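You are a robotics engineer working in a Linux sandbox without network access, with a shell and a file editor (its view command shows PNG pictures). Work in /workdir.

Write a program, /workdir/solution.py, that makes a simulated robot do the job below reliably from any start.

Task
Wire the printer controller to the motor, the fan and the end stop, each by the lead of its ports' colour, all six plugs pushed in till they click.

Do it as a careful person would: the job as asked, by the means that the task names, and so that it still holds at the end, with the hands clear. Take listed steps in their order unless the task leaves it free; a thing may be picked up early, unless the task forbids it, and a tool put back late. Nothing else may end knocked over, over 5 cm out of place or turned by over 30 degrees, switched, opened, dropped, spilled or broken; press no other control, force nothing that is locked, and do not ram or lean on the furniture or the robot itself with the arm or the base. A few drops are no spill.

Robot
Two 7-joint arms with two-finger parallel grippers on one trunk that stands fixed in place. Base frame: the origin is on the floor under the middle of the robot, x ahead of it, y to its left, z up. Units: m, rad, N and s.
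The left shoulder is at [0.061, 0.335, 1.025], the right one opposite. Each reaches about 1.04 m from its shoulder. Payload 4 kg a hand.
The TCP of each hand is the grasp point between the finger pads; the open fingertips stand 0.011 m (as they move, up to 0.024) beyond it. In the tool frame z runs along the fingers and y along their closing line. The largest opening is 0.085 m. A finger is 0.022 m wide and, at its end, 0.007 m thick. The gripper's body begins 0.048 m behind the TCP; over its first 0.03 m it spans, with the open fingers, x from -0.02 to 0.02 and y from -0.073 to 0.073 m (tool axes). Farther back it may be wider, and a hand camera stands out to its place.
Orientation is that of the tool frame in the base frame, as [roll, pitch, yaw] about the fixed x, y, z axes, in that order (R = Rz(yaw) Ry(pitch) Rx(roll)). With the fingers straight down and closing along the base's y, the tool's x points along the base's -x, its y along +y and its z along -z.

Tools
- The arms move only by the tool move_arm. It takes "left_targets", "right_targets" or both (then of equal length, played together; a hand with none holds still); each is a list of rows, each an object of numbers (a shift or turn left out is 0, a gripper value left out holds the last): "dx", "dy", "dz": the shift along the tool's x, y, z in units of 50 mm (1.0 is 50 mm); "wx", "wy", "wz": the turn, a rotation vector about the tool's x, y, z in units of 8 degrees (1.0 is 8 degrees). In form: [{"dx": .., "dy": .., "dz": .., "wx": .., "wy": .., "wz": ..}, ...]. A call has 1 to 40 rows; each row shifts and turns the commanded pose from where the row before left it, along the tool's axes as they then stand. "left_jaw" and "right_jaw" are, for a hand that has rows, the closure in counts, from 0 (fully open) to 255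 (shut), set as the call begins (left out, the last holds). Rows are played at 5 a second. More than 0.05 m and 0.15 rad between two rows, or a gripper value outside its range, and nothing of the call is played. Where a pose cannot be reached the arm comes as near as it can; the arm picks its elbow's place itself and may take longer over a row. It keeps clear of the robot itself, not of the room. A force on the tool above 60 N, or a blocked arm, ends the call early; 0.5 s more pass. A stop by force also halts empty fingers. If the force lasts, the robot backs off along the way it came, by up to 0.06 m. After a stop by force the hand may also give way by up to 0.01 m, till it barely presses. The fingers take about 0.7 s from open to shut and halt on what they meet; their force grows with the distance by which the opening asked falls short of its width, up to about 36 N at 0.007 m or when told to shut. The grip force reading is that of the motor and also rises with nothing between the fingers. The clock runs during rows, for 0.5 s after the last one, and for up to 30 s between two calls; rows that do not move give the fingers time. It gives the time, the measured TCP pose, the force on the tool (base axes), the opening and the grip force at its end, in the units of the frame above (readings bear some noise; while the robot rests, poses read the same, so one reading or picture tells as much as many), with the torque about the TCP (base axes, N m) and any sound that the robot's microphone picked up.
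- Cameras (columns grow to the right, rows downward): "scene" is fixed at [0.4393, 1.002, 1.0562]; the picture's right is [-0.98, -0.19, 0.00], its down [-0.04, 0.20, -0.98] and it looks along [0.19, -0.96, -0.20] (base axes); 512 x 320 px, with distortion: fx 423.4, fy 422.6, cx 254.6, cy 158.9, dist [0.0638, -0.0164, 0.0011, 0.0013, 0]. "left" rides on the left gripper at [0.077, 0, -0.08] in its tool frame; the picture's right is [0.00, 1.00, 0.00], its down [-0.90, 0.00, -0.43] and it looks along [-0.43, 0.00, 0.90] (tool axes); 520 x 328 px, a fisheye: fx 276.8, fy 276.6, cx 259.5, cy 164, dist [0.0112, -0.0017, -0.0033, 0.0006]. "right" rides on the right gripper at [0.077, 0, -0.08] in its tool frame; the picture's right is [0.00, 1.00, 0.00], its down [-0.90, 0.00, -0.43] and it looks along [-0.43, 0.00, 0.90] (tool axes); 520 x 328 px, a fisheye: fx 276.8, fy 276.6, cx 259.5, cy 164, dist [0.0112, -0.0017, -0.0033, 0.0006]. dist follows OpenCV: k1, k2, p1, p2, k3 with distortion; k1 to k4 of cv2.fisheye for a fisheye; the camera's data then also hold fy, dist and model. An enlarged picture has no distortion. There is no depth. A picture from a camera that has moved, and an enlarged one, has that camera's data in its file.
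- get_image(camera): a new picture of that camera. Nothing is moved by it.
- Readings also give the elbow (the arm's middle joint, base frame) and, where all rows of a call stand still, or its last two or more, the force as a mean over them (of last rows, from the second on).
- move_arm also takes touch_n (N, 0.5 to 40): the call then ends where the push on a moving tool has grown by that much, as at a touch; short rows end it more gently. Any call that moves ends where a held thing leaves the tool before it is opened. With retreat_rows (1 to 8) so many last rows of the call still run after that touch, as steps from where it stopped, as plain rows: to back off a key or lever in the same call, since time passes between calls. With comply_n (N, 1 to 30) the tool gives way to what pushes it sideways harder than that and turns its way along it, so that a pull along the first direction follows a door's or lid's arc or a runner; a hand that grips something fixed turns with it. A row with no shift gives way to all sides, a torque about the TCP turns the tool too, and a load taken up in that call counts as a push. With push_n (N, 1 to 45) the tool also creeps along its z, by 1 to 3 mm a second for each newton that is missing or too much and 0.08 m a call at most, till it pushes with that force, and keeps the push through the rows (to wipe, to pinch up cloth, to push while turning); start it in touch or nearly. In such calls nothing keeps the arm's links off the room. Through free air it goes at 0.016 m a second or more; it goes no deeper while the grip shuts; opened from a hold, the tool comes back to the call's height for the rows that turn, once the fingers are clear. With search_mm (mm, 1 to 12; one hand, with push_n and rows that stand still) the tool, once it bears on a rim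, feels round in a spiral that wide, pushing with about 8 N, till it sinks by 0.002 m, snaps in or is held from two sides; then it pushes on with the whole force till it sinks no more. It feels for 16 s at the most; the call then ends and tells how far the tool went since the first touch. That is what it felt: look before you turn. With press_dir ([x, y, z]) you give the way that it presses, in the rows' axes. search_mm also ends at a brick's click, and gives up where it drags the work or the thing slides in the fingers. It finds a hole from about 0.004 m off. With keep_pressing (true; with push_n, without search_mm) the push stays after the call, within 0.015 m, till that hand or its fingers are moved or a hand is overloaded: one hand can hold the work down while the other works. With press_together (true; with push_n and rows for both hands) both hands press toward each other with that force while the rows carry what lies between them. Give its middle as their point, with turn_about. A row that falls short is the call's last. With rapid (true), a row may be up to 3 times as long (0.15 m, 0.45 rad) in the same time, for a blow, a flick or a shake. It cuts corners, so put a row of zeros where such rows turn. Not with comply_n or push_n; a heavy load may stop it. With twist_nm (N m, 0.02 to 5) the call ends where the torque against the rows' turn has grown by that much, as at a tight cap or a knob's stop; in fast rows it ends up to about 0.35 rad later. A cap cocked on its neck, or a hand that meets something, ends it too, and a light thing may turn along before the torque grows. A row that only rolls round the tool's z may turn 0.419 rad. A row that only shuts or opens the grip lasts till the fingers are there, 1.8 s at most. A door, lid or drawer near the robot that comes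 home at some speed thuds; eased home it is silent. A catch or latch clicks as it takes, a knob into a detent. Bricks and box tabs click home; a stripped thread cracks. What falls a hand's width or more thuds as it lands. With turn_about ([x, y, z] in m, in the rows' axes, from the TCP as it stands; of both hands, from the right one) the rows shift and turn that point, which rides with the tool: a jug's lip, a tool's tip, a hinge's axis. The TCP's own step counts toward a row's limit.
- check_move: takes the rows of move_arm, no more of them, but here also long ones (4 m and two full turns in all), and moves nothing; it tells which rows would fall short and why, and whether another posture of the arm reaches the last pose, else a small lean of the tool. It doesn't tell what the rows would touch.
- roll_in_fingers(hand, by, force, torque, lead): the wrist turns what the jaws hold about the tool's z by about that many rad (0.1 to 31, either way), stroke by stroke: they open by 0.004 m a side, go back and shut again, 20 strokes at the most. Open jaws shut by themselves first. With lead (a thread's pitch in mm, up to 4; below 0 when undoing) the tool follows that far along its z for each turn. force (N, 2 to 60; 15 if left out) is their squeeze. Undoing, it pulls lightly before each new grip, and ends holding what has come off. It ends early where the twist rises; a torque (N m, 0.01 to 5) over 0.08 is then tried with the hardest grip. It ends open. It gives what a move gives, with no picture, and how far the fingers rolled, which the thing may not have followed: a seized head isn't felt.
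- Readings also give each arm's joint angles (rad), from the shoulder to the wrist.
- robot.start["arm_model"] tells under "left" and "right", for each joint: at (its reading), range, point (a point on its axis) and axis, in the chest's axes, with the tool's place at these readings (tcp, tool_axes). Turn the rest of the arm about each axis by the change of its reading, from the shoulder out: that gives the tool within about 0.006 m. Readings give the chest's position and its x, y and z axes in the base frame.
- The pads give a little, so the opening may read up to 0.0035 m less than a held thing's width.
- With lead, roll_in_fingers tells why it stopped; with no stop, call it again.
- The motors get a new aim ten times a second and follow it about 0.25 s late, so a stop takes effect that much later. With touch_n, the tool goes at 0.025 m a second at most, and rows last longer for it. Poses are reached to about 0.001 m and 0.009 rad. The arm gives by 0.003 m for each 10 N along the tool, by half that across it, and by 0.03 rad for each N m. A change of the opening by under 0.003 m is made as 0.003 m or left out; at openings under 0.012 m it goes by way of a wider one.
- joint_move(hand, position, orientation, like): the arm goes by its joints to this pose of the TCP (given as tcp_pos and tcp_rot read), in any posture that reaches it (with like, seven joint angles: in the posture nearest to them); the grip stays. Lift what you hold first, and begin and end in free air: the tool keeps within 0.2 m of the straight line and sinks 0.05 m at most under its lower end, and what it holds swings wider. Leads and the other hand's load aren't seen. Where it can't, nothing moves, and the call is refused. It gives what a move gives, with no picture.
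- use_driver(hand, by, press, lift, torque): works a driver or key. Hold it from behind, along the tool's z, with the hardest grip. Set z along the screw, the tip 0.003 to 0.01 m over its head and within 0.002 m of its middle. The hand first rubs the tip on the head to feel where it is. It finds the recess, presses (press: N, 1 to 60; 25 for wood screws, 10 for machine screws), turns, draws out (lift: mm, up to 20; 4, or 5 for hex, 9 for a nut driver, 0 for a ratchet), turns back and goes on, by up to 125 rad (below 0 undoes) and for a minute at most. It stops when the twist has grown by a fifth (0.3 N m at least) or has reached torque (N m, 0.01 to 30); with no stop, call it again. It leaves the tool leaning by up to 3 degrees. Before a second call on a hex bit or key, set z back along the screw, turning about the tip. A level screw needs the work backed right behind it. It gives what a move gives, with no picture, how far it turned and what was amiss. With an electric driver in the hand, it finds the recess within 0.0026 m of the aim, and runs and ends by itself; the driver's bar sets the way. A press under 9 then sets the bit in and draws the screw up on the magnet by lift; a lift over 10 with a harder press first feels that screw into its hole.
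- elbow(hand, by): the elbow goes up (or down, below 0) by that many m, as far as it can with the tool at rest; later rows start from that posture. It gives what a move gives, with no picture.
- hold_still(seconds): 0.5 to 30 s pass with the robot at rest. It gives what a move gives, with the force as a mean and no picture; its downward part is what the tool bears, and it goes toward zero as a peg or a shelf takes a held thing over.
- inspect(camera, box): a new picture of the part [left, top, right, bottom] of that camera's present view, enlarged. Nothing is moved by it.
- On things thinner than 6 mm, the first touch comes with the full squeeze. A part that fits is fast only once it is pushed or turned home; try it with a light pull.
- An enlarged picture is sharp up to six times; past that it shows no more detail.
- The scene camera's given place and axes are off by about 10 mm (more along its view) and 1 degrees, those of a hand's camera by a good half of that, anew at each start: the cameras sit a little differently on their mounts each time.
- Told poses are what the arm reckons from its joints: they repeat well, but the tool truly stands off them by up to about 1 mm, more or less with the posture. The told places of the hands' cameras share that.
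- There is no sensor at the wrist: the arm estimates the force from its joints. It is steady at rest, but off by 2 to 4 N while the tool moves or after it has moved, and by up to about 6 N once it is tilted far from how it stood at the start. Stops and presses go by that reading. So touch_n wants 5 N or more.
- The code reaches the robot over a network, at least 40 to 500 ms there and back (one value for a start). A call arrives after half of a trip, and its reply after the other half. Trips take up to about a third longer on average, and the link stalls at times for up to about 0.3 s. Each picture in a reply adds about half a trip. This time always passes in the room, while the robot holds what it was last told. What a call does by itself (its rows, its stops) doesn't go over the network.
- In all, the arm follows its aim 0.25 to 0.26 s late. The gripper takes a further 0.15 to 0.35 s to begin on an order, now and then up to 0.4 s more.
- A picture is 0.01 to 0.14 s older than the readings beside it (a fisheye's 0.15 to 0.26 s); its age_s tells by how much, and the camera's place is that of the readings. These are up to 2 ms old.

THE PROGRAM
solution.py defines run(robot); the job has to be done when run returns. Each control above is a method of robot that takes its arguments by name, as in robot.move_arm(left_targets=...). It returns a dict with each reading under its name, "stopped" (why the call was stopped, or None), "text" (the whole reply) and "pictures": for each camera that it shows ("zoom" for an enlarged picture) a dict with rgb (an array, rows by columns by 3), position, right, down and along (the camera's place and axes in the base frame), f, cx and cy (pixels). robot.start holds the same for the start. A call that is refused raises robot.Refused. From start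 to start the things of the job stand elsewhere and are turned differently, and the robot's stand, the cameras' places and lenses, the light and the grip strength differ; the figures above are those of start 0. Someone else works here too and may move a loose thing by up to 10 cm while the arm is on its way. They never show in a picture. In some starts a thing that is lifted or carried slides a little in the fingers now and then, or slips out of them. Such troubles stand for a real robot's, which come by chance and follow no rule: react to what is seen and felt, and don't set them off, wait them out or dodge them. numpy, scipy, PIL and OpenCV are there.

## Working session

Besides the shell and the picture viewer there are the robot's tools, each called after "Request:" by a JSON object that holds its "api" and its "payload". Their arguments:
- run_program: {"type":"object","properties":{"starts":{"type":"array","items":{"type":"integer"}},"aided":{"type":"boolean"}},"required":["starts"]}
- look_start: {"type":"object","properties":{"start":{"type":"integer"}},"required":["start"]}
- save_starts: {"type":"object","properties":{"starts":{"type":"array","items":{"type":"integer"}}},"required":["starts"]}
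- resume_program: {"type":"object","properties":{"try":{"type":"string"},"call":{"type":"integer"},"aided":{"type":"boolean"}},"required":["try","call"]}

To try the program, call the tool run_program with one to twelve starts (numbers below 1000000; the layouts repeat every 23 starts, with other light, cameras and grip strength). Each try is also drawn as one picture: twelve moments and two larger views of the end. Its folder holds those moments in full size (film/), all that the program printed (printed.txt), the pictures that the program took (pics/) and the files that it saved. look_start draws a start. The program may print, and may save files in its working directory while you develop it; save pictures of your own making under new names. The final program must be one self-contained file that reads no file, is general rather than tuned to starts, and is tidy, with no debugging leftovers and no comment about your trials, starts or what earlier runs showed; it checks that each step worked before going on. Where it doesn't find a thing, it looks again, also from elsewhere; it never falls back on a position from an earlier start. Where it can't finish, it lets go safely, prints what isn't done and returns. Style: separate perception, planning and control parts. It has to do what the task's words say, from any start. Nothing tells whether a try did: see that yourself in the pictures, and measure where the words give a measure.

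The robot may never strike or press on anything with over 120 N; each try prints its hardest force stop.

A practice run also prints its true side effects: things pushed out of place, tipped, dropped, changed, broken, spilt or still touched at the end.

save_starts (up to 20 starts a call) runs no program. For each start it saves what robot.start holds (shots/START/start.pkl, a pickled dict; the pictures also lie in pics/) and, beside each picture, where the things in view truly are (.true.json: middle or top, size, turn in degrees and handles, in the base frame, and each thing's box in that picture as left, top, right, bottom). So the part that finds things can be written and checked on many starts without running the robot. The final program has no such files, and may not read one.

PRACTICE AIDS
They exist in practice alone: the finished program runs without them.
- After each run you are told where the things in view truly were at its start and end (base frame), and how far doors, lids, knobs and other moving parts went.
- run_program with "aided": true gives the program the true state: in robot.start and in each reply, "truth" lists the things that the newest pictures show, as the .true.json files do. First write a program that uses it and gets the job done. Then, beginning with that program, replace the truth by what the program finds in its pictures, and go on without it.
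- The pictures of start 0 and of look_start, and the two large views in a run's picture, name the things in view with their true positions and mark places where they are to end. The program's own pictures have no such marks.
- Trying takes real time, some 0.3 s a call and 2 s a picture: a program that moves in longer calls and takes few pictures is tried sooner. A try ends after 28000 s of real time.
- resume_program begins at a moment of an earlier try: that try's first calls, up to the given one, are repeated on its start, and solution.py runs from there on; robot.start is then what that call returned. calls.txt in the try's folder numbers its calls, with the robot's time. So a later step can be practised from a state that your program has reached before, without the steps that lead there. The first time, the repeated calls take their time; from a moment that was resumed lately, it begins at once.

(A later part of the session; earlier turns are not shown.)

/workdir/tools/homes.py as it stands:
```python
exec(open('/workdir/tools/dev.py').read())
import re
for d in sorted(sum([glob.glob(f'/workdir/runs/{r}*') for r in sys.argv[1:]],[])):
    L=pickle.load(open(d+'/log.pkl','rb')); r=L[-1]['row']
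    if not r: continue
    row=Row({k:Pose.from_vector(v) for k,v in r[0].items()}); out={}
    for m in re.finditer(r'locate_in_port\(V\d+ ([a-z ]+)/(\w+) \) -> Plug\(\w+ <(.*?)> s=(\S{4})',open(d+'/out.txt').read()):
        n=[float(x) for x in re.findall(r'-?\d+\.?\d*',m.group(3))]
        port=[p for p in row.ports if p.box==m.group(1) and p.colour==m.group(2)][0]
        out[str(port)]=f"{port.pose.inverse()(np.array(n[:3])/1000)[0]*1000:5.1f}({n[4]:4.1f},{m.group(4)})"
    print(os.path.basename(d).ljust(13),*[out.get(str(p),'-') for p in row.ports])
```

Request:
{"api": "run_program", "payload": {"starts": [46022,2010,1022,1020,289,3013,3014,3016,3018,3022,3023,3026]}}

```text
start 46022: the program ran to its end; ended at 602 s after 272 calls; force stops 0; side effects: none; picture: runs/038_start46022/film.png
truly, at the start (base frame, m): blue lead middle [0.401, 0.189, 0.743]; blue plug middle [0.401, 0.296, 0.745], turned -28.0 degrees; blue plug middle [0.489, 0.248, 0.745], turned -28.0 degrees; red lead middle [0.597, 0.162, 0.743]; red plug middle [0.536, 0.25, 0.745], turned 7.0 degrees; red plug middle [0.636, 0.262, 0.745], turned 7.0 degrees; yellow lead middle [0.793, 0.103, 0.743]; yellow plug middle [0.747, 0.203, 0.745], turned -5.0 degrees; yellow plug middle [0.856, 0.193, 0.745], turned -5.0 degrees
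truly, at the end (base frame, m): blue lead middle [0.515, 0.194, 0.758]; blue plug middle [0.46, 0.286, 0.774], turned 0.0 degrees; blue plug middle [0.57, 0.286, 0.774], turned -1.0 degrees; red lead middle [0.69, 0.196, 0.758]; red plug middle [0.62, 0.286, 0.774], turned 0.0 degrees; red plug middle [0.76, 0.286, 0.773], turned 0.0 degrees; yellow lead middle [0.753, 0.197, 0.757]; yellow plug middle [0.67, 0.286, 0.774], turned 0.0 degrees; yellow plug middle [0.835, 0.286, 0.774], turned 0.0 degrees; red stepper driver middle [0.95, 0.188, 0.751], turned -4.0 degrees; purple stepper driver middle [0.95, 0.248, 0.751], turned -9.0 degrees
Done: all six plugs clicked and are seen to be home.

start 2010: the program ran to its end; ended at 614 s after 253 calls; force stops 0; side effects: none; picture: runs/038_start2010/film.png
truly, at the start (base frame, m): blue lead middle [0.474, 0.043, 0.743]; blue plug middle [0.399, 0.118, 0.745], turned 17.0 degrees; blue plug middle [0.495, 0.148, 0.745], turned 17.0 degrees; red lead middle [0.551, 0.131, 0.743]; red plug middle [0.51, 0.237, 0.745], turned -15.0 degrees; red plug middle [0.606, 0.212, 0.745], turned -15.0 degrees; yellow lead middle [0.769, 0.09, 0.743]; yellow plug middle [0.744, 0.197, 0.745], turned -17.0 degrees; yellow plug middle [0.849, 0.165, 0.745], turned -17.0 degrees
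truly, at the end (base frame, m): blue lead middle [0.515, 0.144, 0.757]; blue plug middle [0.46, 0.236, 0.774], turned 0.0 degrees; blue plug middle [0.57, 0.236, 0.773], turned 0.0 degrees; red lead middle [0.703, 0.147, 0.758]; red plug middle [0.62, 0.236, 0.774], turned 0.0 degrees; red plug middle [0.76, 0.236, 0.774], turned 0.0 degrees; yellow lead middle [0.753, 0.147, 0.757]; yellow plug middle [0.67, 0.236, 0.774], turned 0.0 degrees; yellow plug middle [0.835, 0.236, 0.774], turned -1.0 degrees; red stepper driver middle [0.95, 0.138, 0.751], turned -4.0 degrees
Done: all six plugs clicked and are seen to be home.

start 1022: the program ran to its end; ended at 630 s after 297 calls; force stops 0; side effects: none; picture: runs/038_start1022/film.png
truly, at the start (base frame, m): blue lead middle [0.525, 0.166, 0.743]; blue plug middle [0.448, 0.24, 0.745], turned 18.0 degrees; blue plug middle [0.543, 0.271, 0.745], turned 18.0 degrees; red lead middle [0.605, 0.162, 0.745]; red plug middle [0.595, 0.261, 0.746], turned -27.0 degrees; red plug middle [0.693, 0.235, 0.745], turned -28.0 degrees; yellow lead middle [0.862, 0.149, 0.743]; yellow plug middle [0.765, 0.202, 0.745], turned 31.0 degrees; yellow plug middle [0.859, 0.259, 0.745], turned 31.0 degrees
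truly, at the end (base frame, m): blue lead middle [0.514, 0.244, 0.758]; blue plug middle [0.46, 0.336, 0.774], turned 0.0 degrees; blue plug middle [0.57, 0.336, 0.774], turned 0.0 degrees; red lead middle [0.689, 0.246, 0.758]; red plug middle [0.62, 0.336, 0.774], turned 0.0 degrees; red plug middle [0.76, 0.336, 0.774], turned 0.0 degrees; yellow lead middle [0.752, 0.247, 0.757]; yellow plug middle [0.67, 0.336, 0.774], turned 0.0 degrees; yellow plug middle [0.835, 0.336, 0.774], turned -1.0 degrees; red stepper driver middle [0.95, 0.238, 0.751], turned -4.0 degrees; purple stepper driver middle [0.95, 0.298, 0.751], turned -9.0 degrees
Setback: the hand was stopped on its way.
Done: all six plugs clicked and are seen to be home.

start 1020: the program ran to its end; ended at 566 s after 249 calls; force stops 0; side effects: none; picture: runs/038_start1020/film.png
truly, at the start (base frame, m): blue lead middle [0.614, 0.077, 0.743]; blue plug middle [0.551, 0.163, 0.745], turned 8.0 degrees; blue plug middle [0.65, 0.177, 0.745], turned 8.0 degrees; red lead middle [0.593, 0.154, 0.749]; red plug middle [0.544, 0.249, 0.745], turned -3.0 degrees; red plug middle [0.644, 0.244, 0.746], turned -3.0 degrees; yellow lead middle [0.801, 0.171, 0.743]; yellow plug middle [0.731, 0.255, 0.745], turned 10.0 degrees; yellow plug middle [0.839, 0.274, 0.745], turned 10.0 degrees
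truly, at the end (base frame, m): blue lead middle [0.518, 0.194, 0.758]; blue plug middle [0.461, 0.286, 0.774], turned 1.0 degrees; blue plug middle [0.57, 0.286, 0.774], turned 0.0 degrees; red lead middle [0.69, 0.196, 0.763]; red plug middle [0.62, 0.286, 0.774], turned 0.0 degrees; red plug middle [0.76, 0.286, 0.774], turned -1.0 degrees; yellow lead middle [0.752, 0.197, 0.756]; yellow plug middle [0.67, 0.286, 0.774], turned 0.0 degrees; yellow plug middle [0.835, 0.286, 0.774], turned -1.0 degrees; red stepper driver middle [0.95, 0.188, 0.751], turned -4.0 degrees
Done: all six plugs clicked and are seen to be home.

start 289: the program ran to its end; ended at 755 s after 351 calls; force stops 0; side effects: none; picture: runs/038_start289/film.png
truly, at the start (base frame, m): blue lead middle [0.419, 0.178, 0.743]; blue plug middle [0.407, 0.284, 0.745], turned -22.0 degrees; blue plug middle [0.5, 0.247, 0.745], turned -22.0 degrees; red lead middle [0.666, 0.105, 0.743]; red plug middle [0.585, 0.175, 0.745], turned 21.0 degrees; red plug middle [0.679, 0.211, 0.745], turned 21.0 degrees; yellow lead middle [0.836, 0.118, 0.743]; yellow plug middle [0.769, 0.205, 0.745], turned 7.0 degrees; yellow plug middle [0.879, 0.219, 0.745], turned 7.0 degrees
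truly, at the end (base frame, m): blue lead middle [0.514, 0.146, 0.754]; blue plug middle [0.46, 0.236, 0.774], turned 0.0 degrees; blue plug middle [0.57, 0.236, 0.773], turned 0.0 degrees; red lead middle [0.69, 0.146, 0.757]; red plug middle [0.62, 0.236, 0.774], turned 0.0 degrees; red plug middle [0.76, 0.236, 0.774], turned 1.0 degrees; yellow lead middle [0.753, 0.147, 0.757]; yellow plug middle [0.67, 0.236, 0.774], turned 1.0 degrees; yellow plug middle [0.835, 0.236, 0.774], turned 0.0 degrees; red stepper driver middle [0.95, 0.138, 0.751], turned -4.0 degrees
Setback: the yellow plug did not stay between the fingers.
Done: all six plugs clicked and are seen to be home.

start 3013: the program ran to its end; ended at 555 s after 247 calls; force stops 0; side effects: none; picture: runs/038_start3013/film.png
truly, at the start (base frame, m): blue lead middle [0.67, 0.384, 0.743]; blue plug middle [0.731, 0.471, 0.745], turned -63.0 degrees; blue plug middle [0.776, 0.382, 0.745], turned -63.0 degrees; red lead middle [0.615, 0.228, 0.743]; red plug middle [0.708, 0.28, 0.745], turned -89.0 degrees; red plug middle [0.71, 0.18, 0.745], turned -89.0 degrees; yellow lead middle [0.475, 0.201, 0.74]; yellow plug middle [0.578, 0.237, 0.746], turned -101.0 degrees; yellow plug middle [0.558, 0.129, 0.745], turned -101.0 degrees; two way terminal block middle [0.558, -0.2, 0.75], turned -82.0 degrees; red stepper driver middle [0.638, -0.05, 0.751], turned -94.0 degrees; purple stepper driver middle [0.638, -0.105, 0.751], turned -78.0 degrees; four way terminal block middle [0.558, -0.26, 0.75], turned -96.0 degrees
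truly, at the end (base frame, m): blue lead middle [0.644, 0.386, 0.758]; blue plug middle [0.737, 0.44, 0.774], turned -90.0 degrees; blue plug middle [0.736, 0.33, 0.774], turned -91.0 degrees; red lead middle [0.648, 0.207, 0.757]; red plug middle [0.736, 0.28, 0.774], turned -90.0 degrees; red plug middle [0.736, 0.14, 0.774], turned -90.0 degrees; yellow lead middle [0.647, 0.148, 0.758]; yellow plug middle [0.736, 0.23, 0.775], turned -91.0 degrees; yellow plug middle [0.736, 0.065, 0.774], turned -91.0 degrees; red stepper driver middle [0.638, -0.05, 0.751], turned -94.0 degrees; finned heat sink middle [0.558, -0.335, 0.748], turned -85.0 degrees; four way terminal block middle [0.558, -0.26, 0.75], turned -96.0 degrees; purple stepper driver middle [0.698, -0.05, 0.751], turned -99.0 degrees
Done: all six plugs clicked and are seen to be home.

start 3014: the program ran to its end; ended at 512 s after 233 calls; force stops 0; side effects: none; picture: runs/038_start3014/film.png
truly, at the start (base frame, m): blue lead middle [0.558, 0.13, 0.744]; blue plug middle [0.507, 0.225, 0.745], turned 1.0 degrees; blue plug middle [0.607, 0.225, 0.746], turned 1.0 degrees; red lead middle [0.609, 0.199, 0.743]; red plug middle [0.544, 0.283, 0.745], turned 10.0 degrees; red plug middle [0.642, 0.3, 0.745], turned 10.0 degrees; yellow lead middle [0.834, 0.221, 0.743]; yellow plug middle [0.748, 0.29, 0.745], turned 21.0 degrees; yellow plug middle [0.851, 0.329, 0.745], turned 21.0 degrees
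truly, at the end (base frame, m): blue lead middle [0.547, 0.254, 0.765]; blue plug middle [0.46, 0.336, 0.774], turned 0.0 degrees; blue plug middle [0.57, 0.336, 0.773], turned 2.0 degrees; red lead middle [0.68, 0.248, 0.759]; red plug middle [0.62, 0.336, 0.774], turned 0.0 degrees; red plug middle [0.76, 0.336, 0.774], turned 0.0 degrees; yellow lead middle [0.753, 0.247, 0.756]; yellow plug middle [0.67, 0.336, 0.774], turned 0.0 degrees; yellow plug middle [0.835, 0.336, 0.774], turned -1.0 degrees; red stepper driver middle [0.95, 0.238, 0.751], turned -4.0 degrees; purple stepper driver middle [0.95, 0.298, 0.751], turned -9.0 degrees
Done: all six plugs clicked and are seen to be home.

start 3016: the program ran to its end; ended at 520 s after 221 calls; force stops 0; side effects: none; picture: runs/038_start3016/film.png
truly, at the start (base frame, m): blue lead middle [0.403, 0.186, 0.744]; blue plug middle [0.403, 0.293, 0.745], turned -29.0 degrees; blue plug middle [0.492, 0.245, 0.746], turned -27.0 degrees; red lead middle [0.494, 0.214, 0.743]; red plug middle [0.487, 0.32, 0.745], turned -24.0 degrees; red plug middle [0.578, 0.279, 0.745], turned -24.0 degrees; yellow lead middle [0.697, 0.143, 0.743]; yellow plug middle [0.651, 0.243, 0.745], turned -5.0 degrees; yellow plug middle [0.76, 0.233, 0.745], turned -5.0 degrees
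truly, at the end (base frame, m): blue lead middle [0.545, 0.254, 0.762]; blue plug middle [0.46, 0.336, 0.774], turned 1.0 degrees; blue plug middle [0.57, 0.336, 0.774], turned 1.0 degrees; red lead middle [0.678, 0.248, 0.757]; red plug middle [0.62, 0.336, 0.774], turned -1.0 degrees; red plug middle [0.76, 0.336, 0.774], turned -1.0 degrees; yellow lead middle [0.754, 0.247, 0.756]; yellow plug middle [0.67, 0.336, 0.774], turned 1.0 degrees; yellow plug middle [0.835, 0.336, 0.774], turned 0.0 degrees; red stepper driver middle [0.95, 0.238, 0.751], turned -4.0 degrees
Done: all six plugs clicked and are seen to be home.

start 3018: the program ran to its end; ended at 668 s after 294 calls; force stops 0; side effects: none; picture: runs/038_start3018/film.png
truly, at the start (base frame, m): blue lead middle [0.441, 0.176, 0.743]; blue plug middle [0.415, 0.28, 0.745], turned -14.0 degrees; blue plug middle [0.512, 0.256, 0.745], turned -14.0 degrees; red lead middle [0.62, 0.114, 0.743]; red plug middle [0.594, 0.218, 0.745], turned -14.0 degrees; red plug middle [0.691, 0.193, 0.745], turned -14.0 degrees; yellow lead middle [0.692, 0.066, 0.744]; yellow plug middle [0.626, 0.162, 0.745], turned 8.0 degrees; yellow plug middle [0.735, 0.158, 0.745], turned 11.0 degrees
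truly, at the end (base frame, m): blue lead middle [0.515, 0.144, 0.757]; blue plug middle [0.46, 0.236, 0.774], turned 0.0 degrees; blue plug middle [0.57, 0.236, 0.774], turned 0.0 degrees; red lead middle [0.691, 0.146, 0.757]; red plug middle [0.62, 0.236, 0.774], turned 0.0 degrees; red plug middle [0.76, 0.236, 0.774], turned 0.0 degrees; yellow lead middle [0.752, 0.147, 0.758]; yellow plug middle [0.67, 0.236, 0.774], turned 0.0 degrees; yellow plug middle [0.835, 0.236, 0.774], turned -1.0 degrees; red stepper driver middle [0.95, 0.138, 0.751], turned -4.0 degrees
Done: all six plugs clicked and are seen to be home.

start 3022: the program ran to its end; ended at 558 s after 253 calls; force stops 0; side effects: none; picture: runs/038_start3022/film.png
truly, at the start (base frame, m): blue lead middle [0.474, 0.043, 0.743]; blue plug middle [0.399, 0.118, 0.745], turned 17.0 degrees; blue plug middle [0.495, 0.148, 0.745], turned 17.0 degrees; red lead middle [0.551, 0.131, 0.743]; red plug middle [0.51, 0.237, 0.745], turned -15.0 degrees; red plug middle [0.606, 0.212, 0.745], turned -15.0 degrees; yellow lead middle [0.769, 0.09, 0.743]; yellow plug middle [0.744, 0.197, 0.745], turned -17.0 degrees; yellow plug middle [0.849, 0.165, 0.745], turned -17.0 degrees
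truly, at the end (base frame, m): blue lead middle [0.514, 0.144, 0.758]; blue plug middle [0.46, 0.236, 0.774], turned -1.0 degrees; blue plug middle [0.57, 0.236, 0.774], turned 0.0 degrees; red lead middle [0.703, 0.147, 0.759]; red plug middle [0.62, 0.236, 0.774], turned 0.0 degrees; red plug middle [0.76, 0.236, 0.774], turned 0.0 degrees; yellow lead middle [0.753, 0.147, 0.757]; yellow plug middle [0.67, 0.236, 0.774], turned 0.0 degrees; yellow plug middle [0.835, 0.236, 0.774], turned 0.0 degrees; red stepper driver middle [0.95, 0.138, 0.751], turned -4.0 degrees
Done: all six plugs clicked and are seen to be home.

start 3023: the program ran to its end; ended at 573 s after 235 calls; force stops 0; side effects: none; picture: runs/038_start3023/film.png
truly, at the start (base frame, m): blue lead middle [0.525, 0.166, 0.743]; blue plug middle [0.448, 0.24, 0.745], turned 18.0 degrees; blue plug middle [0.543, 0.271, 0.745], turned 18.0 degrees; red lead middle [0.606, 0.162, 0.745]; red plug middle [0.595, 0.261, 0.746], turned -27.0 degrees; red plug middle [0.693, 0.235, 0.745], turned -28.0 degrees; yellow lead middle [0.862, 0.149, 0.743]; yellow plug middle [0.765, 0.202, 0.745], turned 31.0 degrees; yellow plug middle [0.859, 0.259, 0.745], turned 31.0 degrees
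truly, at the end (base frame, m): blue lead middle [0.515, 0.244, 0.758]; blue plug middle [0.46, 0.336, 0.774], turned 0.0 degrees; blue plug middle [0.57, 0.336, 0.774], turned 0.0 degrees; red lead middle [0.69, 0.246, 0.758]; red plug middle [0.62, 0.336, 0.774], turned 0.0 degrees; red plug middle [0.76, 0.336, 0.774], turned 0.0 degrees; yellow lead middle [0.752, 0.247, 0.757]; yellow plug middle [0.67, 0.336, 0.774], turned 0.0 degrees; yellow plug middle [0.835, 0.336, 0.774], turned 0.0 degrees; red stepper driver middle [0.95, 0.238, 0.751], turned -4.0 degrees; purple stepper driver middle [0.95, 0.298, 0.751], turned -9.0 degrees
Done: all six plugs clicked and are seen to be home.

start 3026: the program ran to its end; ended at 880 s after 398 calls; force stops 0; side effects: none; picture: runs/038_start3026/film.png
truly, at the start (base frame, m): blue lead middle [0.419, 0.178, 0.743]; blue plug middle [0.407, 0.284, 0.745], turned -22.0 degrees; blue plug middle [0.5, 0.247, 0.745], turned -22.0 degrees; red lead middle [0.666, 0.105, 0.743]; red plug middle [0.585, 0.175, 0.745], turned 21.0 degrees; red plug middle [0.679, 0.211, 0.745], turned 21.0 degrees; yellow lead middle [0.836, 0.117, 0.743]; yellow plug middle [0.769, 0.205, 0.745], turned 7.0 degrees; yellow plug middle [0.879, 0.219, 0.745], turned 7.0 degrees
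truly, at the end (base frame, m): blue lead middle [0.515, 0.144, 0.757]; blue plug middle [0.46, 0.236, 0.774], turned 0.0 degrees; blue plug middle [0.57, 0.236, 0.774], turned 0.0 degrees; red lead middle [0.689, 0.146, 0.757]; red plug middle [0.62, 0.236, 0.774], turned 0.0 degrees; red plug middle [0.76, 0.235, 0.773], turned 0.0 degrees; yellow lead middle [0.754, 0.147, 0.756]; yellow plug middle [0.67, 0.236, 0.774], turned 0.0 degrees; yellow plug middle [0.835, 0.236, 0.774], turned -1.0 degrees
Setback: the yellow plug rolled in the fingers.
Setback: the red plug slid too far in the fingers.
Setback: the yellow plug rolled in the fingers.
Done: all six plugs clicked and are seen to be home.
```

```bash
cd /workdir && cat src/*.py > solution.py && wc -l solution.py && awk 'length>120' solution.py | wc -l && grep -n -i -E 'debug|devtail|trial|start [0-9]|earlier run|truth|open\(|pickle|TODO' solution.py; python3 -c "import solution; print('ok')"; python3 -m pyflakes solution.py 2>/dev/null; python3 tools/homes.py 038
```

```text
1783 solution.py
0
ok
038_start1020   0.0(-0.1,0.88)  -0.5( 0.0,0.97)  -0.3(-0.8,1.00)   0.5(-0.1,1.00)  -0.1( 0.8,0.93)  -0.1(-0.3,1.00)
038_start1022  -0.2( 0.1,1.00)  -0.2( 0.4,0.97)  -0.1(-0.3,1.00)  -0.2( 0.3,1.00)  -0.0( 0.6,0.91)  -0.7( 0.0,1.00)
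038_start2010  -0.6(-1.1,1.00)  -0.5( 0.3,0.97)  -0.3(-0.1,1.00)   0.2(-0.0,1.00)  -0.3( 0.8,0.98)   0.3( 0.1,1.00)
038_start289   -0.8(-3.0,1.00)  -0.4( 0.5,0.95)  -0.3(-0.3,1.00)   0.2( 0.1,1.00)  -0.6( 1.4,0.92)  -0.4( 0.1,1.00)
038_start3013   0.1(-0.3,0.94)   0.0( 0.4,0.95)   0.3( 1.3,0.98)   0.0(-0.3,1.00)  -0.2( 0.9,0.94)  -0.6( 0.4,0.98)
038_start3014  -0.1(-1.2,0.98)   0.3( 0.3,0.98)   0.3(-1.3,1.00)   0.0(-0.1,1.00)  -0.2( 1.3,0.91)  -0.5(-0.7,1.00)
038_start3016  -0.3(-0.0,0.98)  -0.4( 0.4,0.95)  -0.3(-0.6,1.00)   0.2(-0.1,1.00)   0.3( 0.6,0.92)   0.0( 0.3,1.00)
038_start3018  -0.2(-0.5,0.98)  -0.3( 0.2,0.97)  -0.1(-0.2,0.98)   0.3(-0.4,1.00)   0.4( 0.2,0.98)   0.2(-0.3,1.00)
038_start3022  -0.0(-0.1,1.00)  -0.1( 0.3,0.95)   0.1(-0.2,0.98)  -0.3( 0.1,1.00)  -0.4( 1.1,0.91)  -0.4( 0.0,1.00)
038_start3023   0.4(-0.9,1.00)   0.4( 0.3,0.97)   0.6( 0.0,0.98)  -0.2( 0.3,1.00)  -0.2( 0.7,0.95)   0.5( 0.6,1.00)
038_start3026   0.0(-0.1,1.00)  -0.1( 0.3,0.95)  -0.1(-0.5,1.00)   0.1(-0.2,1.00)  -0.8( 0.2,0.94)  -0.1(-0.2,1.00)
038_start46022   0.3( 0.6,1.00)   0.2( 0.6,0.95)   0.3( 0.3,1.00)  -0.5( 0.5,0.97)  -0.8( 0.6,0.93)  -0.5( 0.2,1.00)
```

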